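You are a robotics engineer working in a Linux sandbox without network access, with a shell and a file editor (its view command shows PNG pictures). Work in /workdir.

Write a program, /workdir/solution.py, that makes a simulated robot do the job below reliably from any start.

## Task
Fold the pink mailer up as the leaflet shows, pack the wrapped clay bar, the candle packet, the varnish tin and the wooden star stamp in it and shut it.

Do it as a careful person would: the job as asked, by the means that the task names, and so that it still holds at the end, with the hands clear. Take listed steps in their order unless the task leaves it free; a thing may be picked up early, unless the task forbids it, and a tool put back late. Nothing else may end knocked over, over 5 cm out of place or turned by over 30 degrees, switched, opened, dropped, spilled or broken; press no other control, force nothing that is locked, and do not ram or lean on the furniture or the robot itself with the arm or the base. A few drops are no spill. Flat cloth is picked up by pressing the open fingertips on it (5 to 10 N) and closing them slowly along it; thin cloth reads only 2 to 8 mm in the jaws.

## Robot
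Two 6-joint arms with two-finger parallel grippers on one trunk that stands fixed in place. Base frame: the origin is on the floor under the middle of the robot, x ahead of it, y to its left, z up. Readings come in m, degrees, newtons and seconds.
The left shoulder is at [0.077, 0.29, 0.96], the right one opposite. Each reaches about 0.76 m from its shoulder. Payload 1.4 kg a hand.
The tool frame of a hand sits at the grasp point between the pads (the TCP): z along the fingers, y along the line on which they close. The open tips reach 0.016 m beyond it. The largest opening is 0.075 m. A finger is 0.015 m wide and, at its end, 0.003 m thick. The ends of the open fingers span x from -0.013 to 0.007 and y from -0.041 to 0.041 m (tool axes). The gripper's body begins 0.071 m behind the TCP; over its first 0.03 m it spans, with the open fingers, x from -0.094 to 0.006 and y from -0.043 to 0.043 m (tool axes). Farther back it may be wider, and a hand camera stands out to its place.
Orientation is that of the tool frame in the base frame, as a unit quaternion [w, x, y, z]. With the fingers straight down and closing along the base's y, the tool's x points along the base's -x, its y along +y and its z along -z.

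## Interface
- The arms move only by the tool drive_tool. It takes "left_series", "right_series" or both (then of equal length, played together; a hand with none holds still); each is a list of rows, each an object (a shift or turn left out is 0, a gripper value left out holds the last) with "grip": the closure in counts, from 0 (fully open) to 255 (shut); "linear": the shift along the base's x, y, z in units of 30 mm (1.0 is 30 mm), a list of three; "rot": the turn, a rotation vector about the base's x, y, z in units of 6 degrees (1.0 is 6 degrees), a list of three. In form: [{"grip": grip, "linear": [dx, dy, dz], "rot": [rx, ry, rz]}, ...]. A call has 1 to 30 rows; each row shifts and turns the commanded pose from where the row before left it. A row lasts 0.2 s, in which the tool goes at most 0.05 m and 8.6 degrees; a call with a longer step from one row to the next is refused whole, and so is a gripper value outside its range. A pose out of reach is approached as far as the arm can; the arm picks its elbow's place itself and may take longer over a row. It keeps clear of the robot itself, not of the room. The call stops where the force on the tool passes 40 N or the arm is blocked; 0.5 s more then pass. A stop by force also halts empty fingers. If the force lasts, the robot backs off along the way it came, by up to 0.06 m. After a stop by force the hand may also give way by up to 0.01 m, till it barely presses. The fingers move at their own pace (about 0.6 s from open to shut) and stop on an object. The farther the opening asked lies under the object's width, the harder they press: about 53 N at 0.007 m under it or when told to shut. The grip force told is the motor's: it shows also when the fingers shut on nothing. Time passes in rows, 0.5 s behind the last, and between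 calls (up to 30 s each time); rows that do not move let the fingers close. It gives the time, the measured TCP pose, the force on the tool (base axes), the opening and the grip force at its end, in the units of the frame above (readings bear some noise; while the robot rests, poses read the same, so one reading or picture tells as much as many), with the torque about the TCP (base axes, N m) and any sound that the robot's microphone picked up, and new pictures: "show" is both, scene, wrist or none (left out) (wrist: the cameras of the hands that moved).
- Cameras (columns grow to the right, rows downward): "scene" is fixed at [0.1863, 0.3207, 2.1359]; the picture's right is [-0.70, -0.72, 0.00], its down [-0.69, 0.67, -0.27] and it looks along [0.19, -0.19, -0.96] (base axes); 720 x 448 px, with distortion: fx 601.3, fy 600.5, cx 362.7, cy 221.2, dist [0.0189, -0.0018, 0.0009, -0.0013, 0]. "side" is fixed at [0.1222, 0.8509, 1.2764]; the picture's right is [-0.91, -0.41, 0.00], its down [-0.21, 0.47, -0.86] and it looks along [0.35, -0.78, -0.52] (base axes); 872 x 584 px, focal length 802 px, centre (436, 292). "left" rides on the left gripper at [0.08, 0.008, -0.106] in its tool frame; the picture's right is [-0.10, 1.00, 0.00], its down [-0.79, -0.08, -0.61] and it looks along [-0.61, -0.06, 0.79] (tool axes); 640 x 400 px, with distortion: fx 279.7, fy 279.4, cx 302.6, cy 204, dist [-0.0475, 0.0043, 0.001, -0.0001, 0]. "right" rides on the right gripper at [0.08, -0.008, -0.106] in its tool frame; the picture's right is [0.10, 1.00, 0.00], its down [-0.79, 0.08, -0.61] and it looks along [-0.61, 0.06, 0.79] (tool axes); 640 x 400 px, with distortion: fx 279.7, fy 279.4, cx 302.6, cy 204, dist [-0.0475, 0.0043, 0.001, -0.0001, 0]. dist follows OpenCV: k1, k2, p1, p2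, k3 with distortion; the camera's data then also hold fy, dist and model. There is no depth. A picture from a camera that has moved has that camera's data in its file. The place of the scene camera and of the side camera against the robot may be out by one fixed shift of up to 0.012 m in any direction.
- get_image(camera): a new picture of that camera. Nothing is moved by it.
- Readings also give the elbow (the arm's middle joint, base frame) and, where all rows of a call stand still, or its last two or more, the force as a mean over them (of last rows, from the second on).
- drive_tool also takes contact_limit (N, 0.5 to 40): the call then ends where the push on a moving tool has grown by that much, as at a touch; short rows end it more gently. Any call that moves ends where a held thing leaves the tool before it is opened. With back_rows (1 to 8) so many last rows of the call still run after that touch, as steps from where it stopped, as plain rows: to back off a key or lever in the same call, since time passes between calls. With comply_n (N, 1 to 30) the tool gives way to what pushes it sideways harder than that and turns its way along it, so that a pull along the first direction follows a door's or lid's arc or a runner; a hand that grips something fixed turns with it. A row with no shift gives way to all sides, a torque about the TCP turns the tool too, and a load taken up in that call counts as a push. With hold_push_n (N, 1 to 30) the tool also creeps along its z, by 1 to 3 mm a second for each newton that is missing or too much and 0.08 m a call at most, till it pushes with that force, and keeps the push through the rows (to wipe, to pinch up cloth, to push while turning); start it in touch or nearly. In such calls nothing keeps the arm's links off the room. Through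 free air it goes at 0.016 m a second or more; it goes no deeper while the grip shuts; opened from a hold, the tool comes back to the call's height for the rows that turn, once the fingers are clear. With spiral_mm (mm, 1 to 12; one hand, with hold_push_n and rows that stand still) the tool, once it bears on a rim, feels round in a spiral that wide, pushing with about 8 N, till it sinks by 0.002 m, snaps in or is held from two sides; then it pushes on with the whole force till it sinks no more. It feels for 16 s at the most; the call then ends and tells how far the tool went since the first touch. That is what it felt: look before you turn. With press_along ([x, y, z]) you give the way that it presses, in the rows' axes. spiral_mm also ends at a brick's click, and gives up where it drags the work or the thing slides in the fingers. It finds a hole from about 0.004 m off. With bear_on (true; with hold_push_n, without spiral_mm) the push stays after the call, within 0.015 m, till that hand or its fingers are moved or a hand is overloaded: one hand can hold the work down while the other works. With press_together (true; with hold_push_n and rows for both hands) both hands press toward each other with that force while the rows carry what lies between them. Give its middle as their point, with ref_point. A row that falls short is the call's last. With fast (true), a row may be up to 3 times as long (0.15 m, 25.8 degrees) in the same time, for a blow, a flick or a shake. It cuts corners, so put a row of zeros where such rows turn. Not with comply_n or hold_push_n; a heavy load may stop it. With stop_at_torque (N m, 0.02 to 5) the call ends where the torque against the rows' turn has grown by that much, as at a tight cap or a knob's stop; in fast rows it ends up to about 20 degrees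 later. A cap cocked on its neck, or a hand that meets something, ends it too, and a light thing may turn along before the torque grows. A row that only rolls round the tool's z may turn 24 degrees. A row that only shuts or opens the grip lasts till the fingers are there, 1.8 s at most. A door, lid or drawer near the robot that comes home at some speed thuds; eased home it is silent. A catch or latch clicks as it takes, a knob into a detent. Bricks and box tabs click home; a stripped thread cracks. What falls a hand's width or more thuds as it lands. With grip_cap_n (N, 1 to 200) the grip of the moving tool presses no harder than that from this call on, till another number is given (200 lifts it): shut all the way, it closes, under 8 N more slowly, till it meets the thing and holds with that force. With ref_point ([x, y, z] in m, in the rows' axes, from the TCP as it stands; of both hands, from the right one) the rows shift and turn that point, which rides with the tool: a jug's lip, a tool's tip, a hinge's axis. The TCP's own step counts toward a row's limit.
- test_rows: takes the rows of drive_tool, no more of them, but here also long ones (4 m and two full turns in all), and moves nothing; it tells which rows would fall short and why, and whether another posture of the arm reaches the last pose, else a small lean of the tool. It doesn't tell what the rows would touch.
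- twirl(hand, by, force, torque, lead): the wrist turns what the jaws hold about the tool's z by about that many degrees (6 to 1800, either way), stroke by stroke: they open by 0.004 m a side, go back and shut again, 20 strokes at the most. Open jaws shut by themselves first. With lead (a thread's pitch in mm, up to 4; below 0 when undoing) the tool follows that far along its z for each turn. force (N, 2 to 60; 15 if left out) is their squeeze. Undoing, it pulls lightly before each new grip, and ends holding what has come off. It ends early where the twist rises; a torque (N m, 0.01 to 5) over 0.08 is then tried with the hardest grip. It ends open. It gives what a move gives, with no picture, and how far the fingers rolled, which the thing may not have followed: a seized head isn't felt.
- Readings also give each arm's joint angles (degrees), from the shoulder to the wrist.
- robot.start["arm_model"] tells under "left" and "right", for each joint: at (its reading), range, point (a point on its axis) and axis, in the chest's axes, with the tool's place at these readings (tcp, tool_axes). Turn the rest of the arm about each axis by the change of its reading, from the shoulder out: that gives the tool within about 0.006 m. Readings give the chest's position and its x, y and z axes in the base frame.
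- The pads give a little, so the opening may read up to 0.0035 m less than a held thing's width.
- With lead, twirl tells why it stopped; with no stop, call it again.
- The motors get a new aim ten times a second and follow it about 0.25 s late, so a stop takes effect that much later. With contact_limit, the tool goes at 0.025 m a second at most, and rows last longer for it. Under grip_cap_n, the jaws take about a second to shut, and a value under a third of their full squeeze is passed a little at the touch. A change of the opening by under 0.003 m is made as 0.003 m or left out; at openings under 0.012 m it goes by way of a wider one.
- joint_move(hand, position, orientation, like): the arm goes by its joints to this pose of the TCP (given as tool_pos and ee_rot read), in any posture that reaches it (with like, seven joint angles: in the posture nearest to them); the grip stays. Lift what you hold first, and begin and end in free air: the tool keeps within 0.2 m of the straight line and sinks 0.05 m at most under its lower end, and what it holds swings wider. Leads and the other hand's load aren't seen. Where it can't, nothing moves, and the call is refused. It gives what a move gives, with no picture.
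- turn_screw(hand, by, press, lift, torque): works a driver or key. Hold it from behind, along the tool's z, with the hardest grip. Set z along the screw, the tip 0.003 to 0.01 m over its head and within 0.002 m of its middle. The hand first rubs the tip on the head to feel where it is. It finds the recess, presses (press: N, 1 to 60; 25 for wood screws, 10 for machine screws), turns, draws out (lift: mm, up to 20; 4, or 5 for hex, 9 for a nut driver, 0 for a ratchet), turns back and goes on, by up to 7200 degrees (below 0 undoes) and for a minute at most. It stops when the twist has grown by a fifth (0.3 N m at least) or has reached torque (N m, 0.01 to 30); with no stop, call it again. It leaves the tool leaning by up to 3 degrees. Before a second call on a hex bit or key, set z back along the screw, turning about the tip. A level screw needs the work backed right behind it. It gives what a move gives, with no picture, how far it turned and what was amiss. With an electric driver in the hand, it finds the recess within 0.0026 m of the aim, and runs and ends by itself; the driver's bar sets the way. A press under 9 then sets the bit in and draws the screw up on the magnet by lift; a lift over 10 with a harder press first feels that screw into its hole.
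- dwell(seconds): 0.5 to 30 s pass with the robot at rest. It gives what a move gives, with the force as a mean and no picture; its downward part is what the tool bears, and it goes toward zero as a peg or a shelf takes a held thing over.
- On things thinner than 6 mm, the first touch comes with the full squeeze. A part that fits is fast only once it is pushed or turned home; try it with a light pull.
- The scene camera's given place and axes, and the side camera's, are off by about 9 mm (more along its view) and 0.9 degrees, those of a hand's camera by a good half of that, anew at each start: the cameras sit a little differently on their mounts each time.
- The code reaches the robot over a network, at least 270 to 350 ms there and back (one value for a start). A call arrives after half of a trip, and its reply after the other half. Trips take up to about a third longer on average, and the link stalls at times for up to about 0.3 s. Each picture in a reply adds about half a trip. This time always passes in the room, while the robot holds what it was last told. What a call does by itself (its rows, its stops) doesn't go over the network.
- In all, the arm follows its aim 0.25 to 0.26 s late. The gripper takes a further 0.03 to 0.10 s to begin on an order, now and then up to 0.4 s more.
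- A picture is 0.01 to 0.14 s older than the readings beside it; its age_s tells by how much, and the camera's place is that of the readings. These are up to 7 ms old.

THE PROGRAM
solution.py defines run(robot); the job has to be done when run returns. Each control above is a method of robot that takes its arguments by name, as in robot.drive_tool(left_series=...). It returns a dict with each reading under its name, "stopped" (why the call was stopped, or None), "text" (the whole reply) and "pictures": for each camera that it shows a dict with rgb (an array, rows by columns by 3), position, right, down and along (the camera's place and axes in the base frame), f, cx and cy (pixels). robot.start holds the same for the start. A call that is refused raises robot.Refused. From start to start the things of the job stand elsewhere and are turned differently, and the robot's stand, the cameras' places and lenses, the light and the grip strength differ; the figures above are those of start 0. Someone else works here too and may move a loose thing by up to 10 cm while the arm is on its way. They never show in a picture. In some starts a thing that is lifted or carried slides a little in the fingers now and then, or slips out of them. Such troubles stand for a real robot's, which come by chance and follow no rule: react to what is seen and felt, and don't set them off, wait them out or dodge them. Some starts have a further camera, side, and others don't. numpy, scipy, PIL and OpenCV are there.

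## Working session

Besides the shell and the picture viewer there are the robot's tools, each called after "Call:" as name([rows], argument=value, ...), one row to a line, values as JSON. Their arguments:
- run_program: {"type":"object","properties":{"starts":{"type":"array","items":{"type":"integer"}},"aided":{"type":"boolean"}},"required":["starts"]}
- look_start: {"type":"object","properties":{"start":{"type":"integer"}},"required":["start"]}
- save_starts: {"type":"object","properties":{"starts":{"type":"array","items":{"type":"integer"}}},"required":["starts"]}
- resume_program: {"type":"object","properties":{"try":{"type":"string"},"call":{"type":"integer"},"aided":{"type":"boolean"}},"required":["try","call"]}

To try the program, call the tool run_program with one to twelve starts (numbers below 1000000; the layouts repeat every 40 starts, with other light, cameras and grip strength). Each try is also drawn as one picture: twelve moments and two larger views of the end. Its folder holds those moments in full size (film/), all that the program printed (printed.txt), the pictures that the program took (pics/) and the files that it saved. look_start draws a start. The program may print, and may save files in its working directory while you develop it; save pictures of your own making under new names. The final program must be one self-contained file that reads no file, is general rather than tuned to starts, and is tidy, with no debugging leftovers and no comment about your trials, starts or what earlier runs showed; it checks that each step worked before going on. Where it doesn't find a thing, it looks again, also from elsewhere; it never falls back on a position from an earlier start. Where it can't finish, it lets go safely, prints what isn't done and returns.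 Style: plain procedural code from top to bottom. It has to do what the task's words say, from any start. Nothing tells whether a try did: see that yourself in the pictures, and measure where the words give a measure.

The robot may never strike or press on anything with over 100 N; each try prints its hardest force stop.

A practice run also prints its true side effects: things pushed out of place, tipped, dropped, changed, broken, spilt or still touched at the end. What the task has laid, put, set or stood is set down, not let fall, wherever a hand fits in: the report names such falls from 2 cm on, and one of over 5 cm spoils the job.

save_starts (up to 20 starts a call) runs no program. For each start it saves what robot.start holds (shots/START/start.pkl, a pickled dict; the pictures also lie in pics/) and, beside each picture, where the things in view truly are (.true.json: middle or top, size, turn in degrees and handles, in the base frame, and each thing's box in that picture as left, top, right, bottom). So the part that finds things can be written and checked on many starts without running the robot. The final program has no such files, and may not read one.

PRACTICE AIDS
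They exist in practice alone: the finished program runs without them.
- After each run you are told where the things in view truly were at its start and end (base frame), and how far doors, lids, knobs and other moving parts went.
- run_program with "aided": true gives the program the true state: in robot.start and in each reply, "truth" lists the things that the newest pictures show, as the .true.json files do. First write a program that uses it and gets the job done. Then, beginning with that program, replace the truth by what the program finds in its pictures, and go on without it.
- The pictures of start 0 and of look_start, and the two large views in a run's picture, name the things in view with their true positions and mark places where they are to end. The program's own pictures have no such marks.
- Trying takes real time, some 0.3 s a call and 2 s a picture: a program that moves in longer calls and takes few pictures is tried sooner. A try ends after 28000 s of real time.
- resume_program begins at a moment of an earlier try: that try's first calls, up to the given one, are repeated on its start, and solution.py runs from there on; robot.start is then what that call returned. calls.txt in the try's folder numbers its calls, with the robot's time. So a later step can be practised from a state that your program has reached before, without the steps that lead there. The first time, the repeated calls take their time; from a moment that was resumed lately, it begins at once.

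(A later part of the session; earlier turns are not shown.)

```bash
cd /workdir; wc -l src/*.py dev/*.py
```

```text
   344 src/a_core.py
   168 src/a_shape.py
   223 src/b_see.py
    67 src/c_survey.py
   384 src/d_fold.py
   107 src/e_lid.py
     6 dev/build.py
    53 dev/dry.py
    13 dev/e1.py
     9 dev/e2.py
     4 dev/e3.py
    30 dev/e_pack.py
    86 dev/hooks.py
   139 dev/lib.py
    14 dev/mosaic.py
    11 dev/off.py
     7 dev/scan.py
    17 dev/shots.py
  1293 dev/sol.py
    13 dev/t1.py
     5 dev/t10.py
    24 dev/t11.py
    16 dev/t12.py
    10 dev/t13.py
    16 dev/t14.py
    11 dev/t15.py
     9 dev/t2.py
    36 dev/t3.py
    23 dev/t4.py
    11 dev/t5.py
    22 dev/t6.py
     8 dev/t7.py
     9 dev/t8.py
    14 dev/t9.py
    74 dev/vis.py
  3276 total
```

```bash
cd /workdir; cat src/a_core.py src/a_shape.py
```

```text
"""Fold the pink mailer, pack the four things in it and shut it.

Lengths are in millimetres and angles in degrees throughout. The mailer's own frame has its
origin on the table under the middle of its floor, x to its right wall and y to its lid.
"""
import re

import cv2
import numpy as np
from scipy.spatial import cKDTree
from scipy.spatial.distance import cdist

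HANDS = ("left", "right")
SIDE = {"left": 1, "right": -1}
TABLE = 740.0
CARD = 3.0
UP = np.array([0.0, 0.0, 1.0])
S = {}


class Setback(Exception):
    """A step has not worked; the text says how."""


def other(hand):
    return HANDS[1 - HANDS.index(hand)]


# ---------------------------------------------------------------- rotations

def turn(vector):
    return cv2.Rodrigues(np.radians(np.asarray(vector, float)))[0]


def turn_of(matrix):
    return np.degrees(cv2.Rodrigues(np.ascontiguousarray(matrix))[0].ravel())


def about_z(angle):
    return turn([0, 0, angle])


def wrap(angle):
    return (angle + 180) % 360 - 180


def unit(v):
    return np.asarray(v, float) / np.linalg.norm(v)


def bearing(v):
    return np.degrees(np.arctan2(v[1], v[0]))


def square_up(matrix):
    u, _, v = np.linalg.svd(matrix)
    return u @ v


def from_quaternion(q):
    sine = np.linalg.norm(q[1:])
    return turn(np.array(q[1:]) / max(sine, 1e-9) * 2 * np.degrees(np.arctan2(sine, q[0])))


def to_quaternion(matrix):
    v = np.radians(turn_of(matrix))
    angle = max(np.linalg.norm(v), 1e-9)
    return [float(np.cos(angle / 2))] + [float(x) for x in v / angle * np.sin(angle / 2)]


def attitude(heading, pitch=0.0, roll=0.0):
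    """Fingers down, heels to the heading; pitch swings the tips there, roll swings them to its left."""
    return about_z(heading) @ turn([roll, 0, 0]) @ turn([0, -pitch, 0]) @ np.diag([-1.0, 1.0, -1.0])


# ---------------------------------------------------------------- the arms

JOINTS = [0, 1, 3, 4, 5, 6]
STIFFNESS = np.array([80.0, 80.0, 80.0, 10.0, 10.0, 10.0])       # N m per radian
DEAD_BAND = np.array([0.25, 1.3, 0.9, 0.9, 0.75, 0.55])          # lag that friction causes
SAG = np.array([0.0, 0.07, 0.1, 0.6, 0.6, 0.0])                  # degrees per N m of weight
LINK_MASS = np.array([1.47, 0.98, 0.47, 0.4, 0.6])
TIP = np.array([0.0, 0.0, 16.0])
OPEN = 75.0
# Calibration: joint offsets, turn and shift of the base, turn and shift of the hand's camera.
CAL_SPREAD = np.array([1.2, 1.2, 0.8, 2.8, 1.2, 4.0, 0.5, 0.8, 1.0, 7, 5, 2, 0.35, 0.35, 0.35, 5, 5, 5])


def read_joints(hand):
    """The joint angles, refined with the finer reading of the tool's pose."""
    reply = S["reply"]
    place = np.array(reply[hand + "_tool_pos"]) * 1000
    q = np.array(reply[hand + "_joint angles"])[JOINTS]
    finer = solve(S[hand], place, from_quaternion(reply[hand + "_ee_rot"]), q)[0]
    return q + np.clip(finer - q, -0.05, 0.05)


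def set_up_arms(robot):
    S.clear()
    S.update(robot=robot, reply=robot.start, box=None, folds={}, items={}, fixtures=np.zeros((1, 3)))
    chest = np.array(robot.start["chest position"]) * 1000
    for hand in HANDS:
        model = robot.start["arm_model"][hand]
        axis = np.array(model["axis"])[JOINTS]
        S[hand] = arm = dict(
            at=np.array(model["at"])[JOINTS], limits=np.array(model["range"])[JOINTS],
            point=np.array(model["point"])[JOINTS] * 1000 + chest,
            axis=axis / np.linalg.norm(axis, axis=1)[:, None],
            tcp=np.array(model["tcp"]) * 1000 + chest, axes=square_up(np.array(model["tool_axes"]).T),
            cal=np.zeros(18), dead=DEAD_BAND.copy(), bias=np.zeros(6), drag=np.zeros(6),
            push=np.zeros(6), width=OPEN, lags=[])
        arm["q"] = arm["aim"] = read_joints(hand)
        arm["sent"] = chain(arm, arm["q"])[:2]
        lens = robot.start["pictures"][hand]
        place, axes = arm["sent"]
        arm["mount"] = (axes.T @ (np.array(lens["position"]) * 1000 - place),
                        axes.T @ square_up(np.c_[lens["right"], lens["down"], lens["along"]]))


def chain(arm, q):
    """Place and axes of the TCP by the arm's model, and a point on each joint with its axis."""
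    axes, shift = np.eye(3), np.zeros(3)
    points, lines = np.empty((6, 3)), np.empty((6, 3))
    for i in range(6):
        points[i], lines[i] = axes @ arm["point"][i] + shift, axes @ arm["axis"][i]
        axes = axes @ turn(arm["axis"][i] * (q[i] - arm["at"][i]))
        shift = points[i] - axes @ arm["point"][i]
    return axes @ arm["tcp"] + shift, axes @ arm["axes"], points, lines


def solve(arm, place, axes, q):
    """Joint angles near q that put the model's TCP there, and by how much they miss."""
    q = np.array(q, float)
    for _ in range(40):
        p, a, points, lines = chain(arm, q)
        miss = np.r_[place - p, np.radians(turn_of(axes @ a.T)) * 200]
        if np.linalg.norm(miss) < 0.01:
            break
        jacobian = np.vstack([np.cross(lines, p - points).T, lines.T * 200])
        step = jacobian.T @ np.linalg.solve(jacobian @ jacobian.T + 4 * np.eye(6), miss)
        q += np.degrees(step * min(1, 0.3 / np.abs(step).max()))
    return q, np.linalg.norm(miss)


def sag(arm, q):
    _, axes, p, lines = chain(arm, q)
    centres = np.array([(p[1] + p[2]) / 2, (p[2] + p[3]) / 2, (p[3] + p[4]) / 2, p[4], p[5] + 20 * axes[:, 2]])
    torque = np.zeros(6)
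    for j in range(1, 5):
        lever = LINK_MASS[j - 1:] @ (centres[j - 1:] - p[j]) / 1000
        torque[j] = 9.81 * (lever[0] * lines[j, 1] - lever[1] * lines[j, 0])
    return SAG * torque


BASE_PIVOT = np.array([430.0, 0.0, TABLE])


def true_pose(arm, q, cal=None):
    """Where the fingertips truly are at these readings, and the tool's axes."""
    cal = arm["cal"] if cal is None else cal
    place, axes = chain(arm, q + cal[:6] + sag(arm, q))[:2]
    base = turn(cal[6:9])
    return base @ (place + axes @ TIP - BASE_PIVOT) + BASE_PIVOT + cal[9:12], base @ axes


def camera_pose(arm, q, cal=None):
    cal = arm["cal"] if cal is None else cal
    tip, axes = true_pose(arm, q, cal)
    return tip + axes @ (arm["mount"][0] + cal[15:18] - TIP), axes @ turn(cal[12:15]) @ arm["mount"][1]


def joints_for(arm, tip, axes, near=None):
    """The readings at which the fingertips are truly there, and the room left to the joints' ends."""
    cal = arm["cal"]
    base = turn(cal[6:9])
    axes = base.T @ axes
    place = base.T @ (tip - BASE_PIVOT - cal[9:12]) + BASE_PIVOT - axes @ TIP
    if near is None:
        wrist = place - axes @ [44.0, 0.0, 166.0] - arm["point"][0]
        bearing = np.degrees(np.arctan2(wrist[1], wrist[0]))
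        heel = np.degrees(np.arctan2(-axes[1, 0], -axes[0, 0]))
        near = np.array([bearing * arm["axis"][0, 2], 45.0, 95.0, 30.0, 90.0, 0.0])
        near[5] = -wrap(heel - bearing) * arm["axis"][0, 2]
    q, miss = solve(arm, place, axes, near)
    q = q - cal[:6] - sag(arm, q - cal[:6])
    room = np.minimum(q - arm["limits"][:, 0], arm["limits"][:, 1] - q)
    room[2] -= 12
    return q, room.min() if miss < 0.1 else -90.0


def tip_now(hand):
    return true_pose(S[hand], read_joints(hand))


def tip_meant(hand):
    return true_pose(S[hand], S[hand]["q"])


# ---------------------------------------------------------------- moving

def to(tip=None, axes=None, width=None, push=(0, 0, 0), free=False, step=None):
    """A waypoint: place of the fingertips, tool axes, opening, and the force that the tips are to exert
    (with the torque about them, where there are six numbers).

    A free waypoint is reached by any clear way rather than along a line; step is its own pace."""
    return dict(tip=tip, axes=axes, width=width, push=np.r_[push, np.zeros(6 - len(push))], free=free, step=step)


def yield_of(arm, q, push):
    """How far the joints give under a force at the fingertips."""
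    place, axes, points, lines = chain(arm, q)
    return np.degrees((np.cross(lines, place + axes @ TIP - points) @ push[:3] + lines @ push[3:]) / 1000 / STIFFNESS)


def plan_leg(arm, start, goal, count):
    """The rows of one leg: joint angles, force and opening for each."""
    q, push, width = start
    tip, axes = true_pose(arm, q)
    end_tip = tip if goal["tip"] is None else np.asarray(goal["tip"], float)
    end_axes = axes if goal["axes"] is None else goal["axes"]
    width = width if goal["width"] is None else goal["width"]
    swing = turn_of(end_axes @ axes.T)
    rows = []
    for k in np.arange(1, count + 1) / count:
        q, room = joints_for(arm, tip + (end_tip - tip) * k, turn(swing * k) @ axes, q)
        if room < 0:
            raise Setback("a pose that the job needs is out of reach")
        rows.append((q, push + (goal["push"] - push) * k, width))
    return rows


def leg_length(arm, start, goal, step, swing):
    poses = [true_pose(arm, start[0])] + [true_pose(arm, row[0]) for row in plan_leg(arm, start, goal, 3)]
    far = max(np.linalg.norm(b[0] - a[0]) for a, b in zip(poses, poses[1:])) * 3
    wide = max(np.linalg.norm(turn_of(b[1] @ a[1].T)) for a, b in zip(poses, poses[1:])) * 3
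    firm = np.linalg.norm((goal["push"] - start[1])[:3]) / 4
    return int(np.ceil(max(far / (goal["step"] or step), wide / swing, firm, 1) - 1e-6))


def move(left=None, right=None, step=30.0, swing=7.0, rest=0, show=None, **options):
    """Take one or both hands through their waypoints together; step and swing are the pace of a row."""
    ways = {hand: way if isinstance(way, list) else [way]
            for hand, way in zip(HANDS, (left, right)) if way is not None}
    for hand in list(ways):
        if ways[hand][0]["free"]:
            travel(hand, ways[hand][0], show if len(ways[hand]) == 1 else None)
            ways[hand] = ways[hand][1:]
    ways = {hand: way for hand, way in ways.items() if way}
    if not ways:
        return True
    plans = {hand: [(S[hand]["q"], S[hand]["push"], S[hand]["width"])] for hand in ways}
    for leg in range(max(map(len, ways.values()))):
        goals = {hand: way[leg] if leg < len(way) else to(push=way[-1]["push"]) for hand, way in ways.items()}
        count = max(leg_length(S[hand], plans[hand][-1], goals[hand], step, swing) for hand in ways)
        for hand in ways:
            plans[hand] += plan_leg(S[hand], plans[hand][-1], goals[hand], count)
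    aims = {hand: [aim_for(S[hand], *row) for row in plan[1:] + plan[-1:] * rest] for hand, plan in plans.items()}
    return send(aims, show, **options)


def aim_for(arm, q, push, width):
    """The pose to command so that the soft joints come to q against friction and the force."""
    arm["drag"] = np.clip(arm["drag"] + (q - arm["q"]) / 0.15, -1, 1)
    arm.update(q=q, push=push, width=width)
    aim = q + arm["drag"] * arm["dead"] + arm["bias"] + yield_of(arm, q, push)
    arm["aim"] = np.clip(aim, arm["limits"][:, 0] + 0.5, arm["limits"][:, 1] - 0.5)
    return chain(arm, arm["aim"])[:2] + (width,)


def send(aims, show=None, **options):
    """Command the poses in turn; False where the move was cut short."""
    series, leads_to = {hand: [] for hand in aims}, []
    for k, poses in enumerate(zip(*aims.values())):
        steps = [(place - S[hand]["sent"][0], turn_of(axes @ S[hand]["sent"][1].T))
                 for hand, (place, axes, _) in zip(aims, poses)]
        parts = int(max(max(np.linalg.norm(d) / 49.5, np.linalg.norm(r) / 8.5) for d, r in steps)) + 1
        leads_to += [k] * parts
        for hand, (place, axes, width), (d, r) in zip(aims, poses, steps):
            series[hand] += [dict(linear=(d / parts / 30).tolist(), rot=(r / parts / 6).tolist(),
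                                  grip=int(round(255 * (1 - width / OPEN))))] * parts
            S[hand]["sent"] = (place, axes)
    for first in range(0, len(leads_to), 30):
        extra = dict(show=show) if show and first + 30 >= len(leads_to) else {}
        reply = call("drive_tool", **{hand + "_series": rows[first:first + 30] for hand, rows in series.items()}, **extra, **options)
        lost = re.search(r"row (\d+).*left the tool", reply["text"])
        if lost:
            last = {hand: S[hand]["sent"] + (S[hand]["width"],) for hand in HANDS}
            for hand in HANDS:
                S[hand]["sent"] = chain(S[hand], read_joints(hand))[:2]
            reached = leads_to[min(first + int(lost[1]), len(leads_to) - 1)]
            return (all(send({hand: [last[hand]] * 2}) for hand in HANDS if hand not in aims)
                    and send({hand: poses[reached:] for hand, poses in aims.items()}, show, **options))
        if reply["stopped"] or "out of reach" in reply["text"]:
            for hand in HANDS:
                take_stock(hand)
            return False
    return True


def call(name, **arguments):
    reply = getattr(S["robot"], name)(**arguments)
    if "clock" in reply:
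        S["reply"] = reply
    return reply


def take_stock(hand):
    """After a move that was cut short, go on from where the arm is."""
    arm = S[hand]
    arm.update(q=read_joints(hand), push=np.zeros(6), drag=np.zeros(6))
    arm["sent"] = chain(arm, arm["q"])[:2]


def anchor(hand):
    """Set the commanded pose outright, in free air, so that the rows count from a known place."""
    arm = S[hand]
    place, axes = chain(arm, arm["q"])[:2]
    like = np.insert(arm["q"], 2, 0.0).tolist()
    call("joint_move", hand=hand, position=(place / 1000).tolist(), orientation=to_quaternion(axes), like=like)
    arm.update(sent=(place, axes), aim=arm["q"].copy(), drag=np.zeros(6))


def learn_friction(hand):
    """Refit each joint's lag from the moves that ended in free air."""
    arm = S[hand]
    arm["lags"].append((arm["drag"].copy(), arm["aim"] - read_joints(hand)))
    drag, lag = (np.array(x) for x in zip(*arm["lags"][-24:]))
    for j in range(6):
        sure = np.abs(drag[:, j]) > 0.99
        rows = np.vstack([np.c_[drag[sure, j], np.ones(sure.sum())], np.eye(2)])
        arm["dead"][j], arm["bias"][j] = np.linalg.lstsq(rows, np.r_[lag[sure, j], DEAD_BAND[j], 0], rcond=None)[0]


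def give_of(arm, q):
    """How far the fingertips give way for each newton, as a matrix."""
    place, axes, points, lines = chain(arm, q)
    levers = np.cross(lines, place + axes @ TIP - points)
    return levers.T @ (levers / STIFFNESS[:, None]) / 1000


def force_short(hand):
    """The further force that would bring the fingertips to where they are meant to be."""
    arm = S[hand]
    return np.linalg.solve(give_of(arm, arm["q"]) + 1.5 * np.eye(3), tip_meant(hand)[0] - tip_now(hand)[0])


# ---------------------------------------------------------------- the mailer's shape

def both_halves(half):
    return np.vstack([half, np.array(half)[::-1] * [-1, 1]])


# Each panel as it lies flat: the panel that it hangs on, how far out their crease is and which way, its outline.
PANELS = {
    "floor": (None, 0.0, (0, 0), both_halves([(93.3, -56.5), (93.3, 56.5)])),
    "front": ("floor", 56.5, (0, -1), both_halves([(7, -107.5), (10.5, -115.2), (91, -115.2), (91, -56.5)])),
    "back": ("floor", 56.5, (0, 1), both_halves([(91, 56.5), (91, 115.5)])),
    "lid": ("back", 115.5, (0, 1), both_halves([(82, 115.5), (82, 225)])),
    "tuck": ("lid", 225.0, (0, 1), both_halves([(78.5, 225), (78.5, 254), (76.5, 262.5), (72, 269.8), (65, 275.2), (56, 277.4)]))}
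EAR = np.array([(90, 58.7), (139.5, 58.7), (143.3, 63), (143.3, 97.5), (117.8, 111.4), (90, 113.3)])
SIDE_PANELS = {
    "front ear": ("front", 90.0, (EAR * [1, -1])[::-1]),
    "back ear": ("back", 90.0, EAR),
    "wall": ("floor", 93.3, [(93.3, -57.9), (152.3, -57.9), (152.3, 57.9), (93.3, 57.9)]),
    "top": ("{} wall", 152.3, [(152.3, -54.3), (159.1, -54.3), (159.1, 54.3), (152.3, 54.3)]),
    "inner": ("{} top", 159.1, [(159.1, -54), (217, -50.8), (217, -41), (219.7, -38.5), (219.7, -20.5), (217, -18),
                                (217, 18), (219.7, 20.5), (219.7, 38.5), (217, 41), (217, 50.8), (159.1, 54)]),
    "wing": ("lid", 82.0, [(82, 117), (86, 117), (98.7, 122.6), (109.5, 131.2), (117.5, 140.2), (124.3, 149.3),
                           (133, 164), (133, 200.7), (82, 218)])}
PANELS.update({f"{side} {name}": (parent.format(side), crease, (-SIDE[side], 0),
                                  (np.array(outline) * [-SIDE[side], 1])[::-SIDE[side]])
               for side in HANDS for name, (parent, crease, outline) in SIDE_PANELS.items()})


def placed(box, points):
    """From the mailer's frame to the robot's; box is its x, y and turn."""
    return np.asarray(points, float) @ about_z(box[2]).T + [box[0], box[1], TABLE]


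def panel_poses(box, folds):
    """For each panel, the turn and shift that take its flat outline to where it is."""
    poses = {None: (about_z(box[2]), placed(box, [0, 0, CARD / 2]))}
    for name, (parent, crease, outward, _) in PANELS.items():
        out = np.array([*outward, 0.0])
        fold = turn(folds.get(name, 0.0) * np.array([out[1], -out[0], 0.0]))
        axes, shift = poses[parent]
        poses[name] = (axes @ fold, shift + axes @ (out - fold @ out) * crease)
    return poses


def flat(points):
    return np.c_[points, np.zeros(len(points))]


def speckle(outline, gap=14.0):
    """Points all over a panel."""
    xs, ys = (np.arange(low + gap / 2, high, gap) for low, high in zip(outline.min(0), outline.max(0)))
    inside = [(x, y) for x in xs for y in ys if cv2.pointPolygonTest(outline.astype(np.float32), (x, y), False) > 0]
    rim = [np.linspace(a, b, int(np.linalg.norm(b - a) / gap) + 2)[1:] for a, b in zip(outline, np.roll(outline, -1, 0))]
    return flat(np.vstack(rim + inside))


SPECKLES = {name: speckle(panel[3]) for name, panel in PANELS.items()}


def mailer_points(box, folds):
    poses = panel_poses(box, folds)
    return np.vstack([SPECKLES[name] @ poses[name][0].T + poses[name][1] for name in PANELS])


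# ---------------------------------------------------------------- getting about without touching anything

def beads(start, end, first, last, count):
    """A row of balls, each as place and radius."""
    start, end = np.r_[start, first], np.r_[end, last]
    return start + np.arange(count)[:, None] / (count - 1) * (end - start)


# In the tool's axes, from the fingertips: the gripper with its camera, and one finger at the middle.
GRIPPER = np.vstack([beads((-44, 0, -182), (-44, 0, -120), 32, 32, 3), beads((-5, 0, -150), (80, 0, -126), 9, 18, 4)]
                    + [beads((x, -30, -102), (x, 30, -102), 17, 17, 3) for x in (-80, -44, -8)])
FINGER = np.vstack([beads((0, 2, -5), (-4, 10, -72), 5, 12, 6), beads((-22, 4, -30), (-84, 9, -76), 6, 11, 5)])
MARGINS = np.array([22.0, 25.0, 15.0, 12.0])      # to the things, the other arm, the table and the robot's body


def balls(arm, q, width):
    """The arm as balls: upper arm, forearm, wrist, gripper and fingers."""
    cal = arm["cal"]
    place, axes, p, lines = chain(arm, q + cal[:6] + sag(arm, q))
    bend = p[2] + 72 * turn(-42 * lines[2]) @ unit(p[3] - p[2])
    out = np.sign(lines[4] @ (p[4] - p[5])) * lines[4]
    hand = np.vstack([GRIPPER, FINGER + [0, width / 2, 0, 0], FINGER * [1, -1, 1, 1] - [0, width / 2, 0, 0]])
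    hand[:, :3] = place + (hand[:, :3] + TIP) @ axes.T
    whole = np.vstack([beads(p[1], p[2], 42, 42, 6), beads(bend, p[3], 40, 34, 7), beads(p[3], p[4] - 40 * out, 34, 34, 3),
                       beads(p[4] + 10 * out, p[4] + 28 * out, 36, 36, 2), hand])
    whole[:, :3] = (whole[:, :3] - BASE_PIVOT) @ turn(cal[6:9]).T + BASE_PIVOT + cal[9:12]
    return whole


def surroundings(hand):
    """What a hand has to keep clear of: points on the things, and the other arm as it is and as it is told to be."""
    points = [S["fixtures"]] + [np.r_[item[:2], TABLE + 15] + 22 * about_z(item[2] + a)[:, 0]
                                for item in S["items"].values() for a in range(0, 360, 60)]
    if S["box"] is not None:
        points.append(mailer_points(S["box"], S["folds"]))
    arm = S[other(hand)]
    return cKDTree(np.vstack(points)), np.vstack([balls(arm, q, arm["width"]) for q in (arm["q"], arm["aim"])])


def clearances(arm, q, width, around):
    things, rival = around
    own = balls(arm, q, width)[4:]
    centre, radius = own[:, :3], own[:, 3]
    body = np.minimum(np.maximum(centre[:, 0] - 170, centre[:, 2] - 925), np.maximum(centre[:, 0] - 80, np.abs(centre[:, 1]) - 120))
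    return np.array([(things.query(centre, distance_upper_bound=120)[0] - radius).min(),
                     (cdist(centre, rival[:, :3]) - radius[:, None] - rival[:, 3]).min(),
                     (centre[:, 2] - radius).min() - TABLE, (body - radius)[2:].min()])


def joint_steps(arm, stations, step, swing):
    """Joint angles from station to station, no further apart than that for the fingertips."""
    rows = []
    for a, b in zip(stations, stations[1:]):
        poses = [chain(arm, a + (b - a) * k)[:2] for k in (0, 0.5, 1)]
        count = 2 * max(max(np.linalg.norm(u[0] - v[0]) / step, np.linalg.norm(turn_of(u[1] @ v[1].T)) / swing)
                        for u, v in zip(poses, poses[1:]))
        rows += list(np.linspace(a, b, int(max(count, np.abs(b - a).max() / swing / 1.5)) + 2)[1:])
    return rows


def find_route(hand, goal, width):
    """Stations between the arm's joint angles and the goal's that keep it clear, and by how much they fail to."""
    arm, around = S[hand], surroundings(hand)
    ends = [(q, chain(arm, q)[0], np.minimum(clearances(arm, q, width, around), MARGINS)) for q in (arm["q"], goal)]
    low, high = (arm["limits"] + [[4, -4], [4, -4], [16, -16], [4, -4], [4, -4], [4, -4]]).T

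    def fault(vias):
        total = 0.0
        for q in joint_steps(arm, [arm["q"], *vias, goal], 30, 12)[:-1]:
            need = np.min([MARGINS] + [gaps - 4 + 0.2 * np.linalg.norm(chain(arm, q)[0] - place) for _, place, gaps in ends], 0)
            total += np.maximum(need - clearances(arm, q, width, around), 0).sum()
        return total

    def drawn_back(q, back, up):
        place, axes = chain(arm, q)[:2]
        return np.clip(solve(arm, place - back * axes[:, 2] + up * UP, axes, q)[0], low, high)
    best, chance = (fault([]), []), np.random.default_rng(0)
    shifts = [(60, 40), (0, 90), (110, 0), (60, 120)]
    for attempt in range(200):
        if best[0] < 3:
            break
        if attempt < len(shifts):
            vias = [drawn_back(q, *shifts[attempt]) for q in (arm["q"], goal)]
            vias.insert(1, np.mean(vias, 0))
        else:
            vias = np.array(best[1] or np.linspace(arm["q"], goal, 5)[1:-1])
            nudge = chance.normal(size=6) * chance.choice([5, 12, 25])
            vias = list(np.clip(vias + np.outer(chance.random(3) < 0.6, nudge), low, high))
        best = min(best, (fault(vias), vias), key=lambda route: route[0])
    return best[1], best[0]


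def travel(hand, way, show=None):
    """Take a hand to a waypoint through free air."""
    arm = S[hand]
    goal, room = joints_for(arm, way["tip"], way["axes"])
    width = arm["width"] if way["width"] is None else way["width"]
    vias, fault = find_route(hand, goal, max(width, arm["width"])) if room >= 0 else ([], np.inf)
    if fault > 40:
        raise Setback("there is no clear way for the " + hand + " arm")
    rows = joint_steps(arm, [arm["q"], *vias, goal], 45, 8) + [goal] * (2 if show else 1)
    return send({hand: [aim_for(arm, q, np.zeros(6), width) for q in rows]}, show)
```

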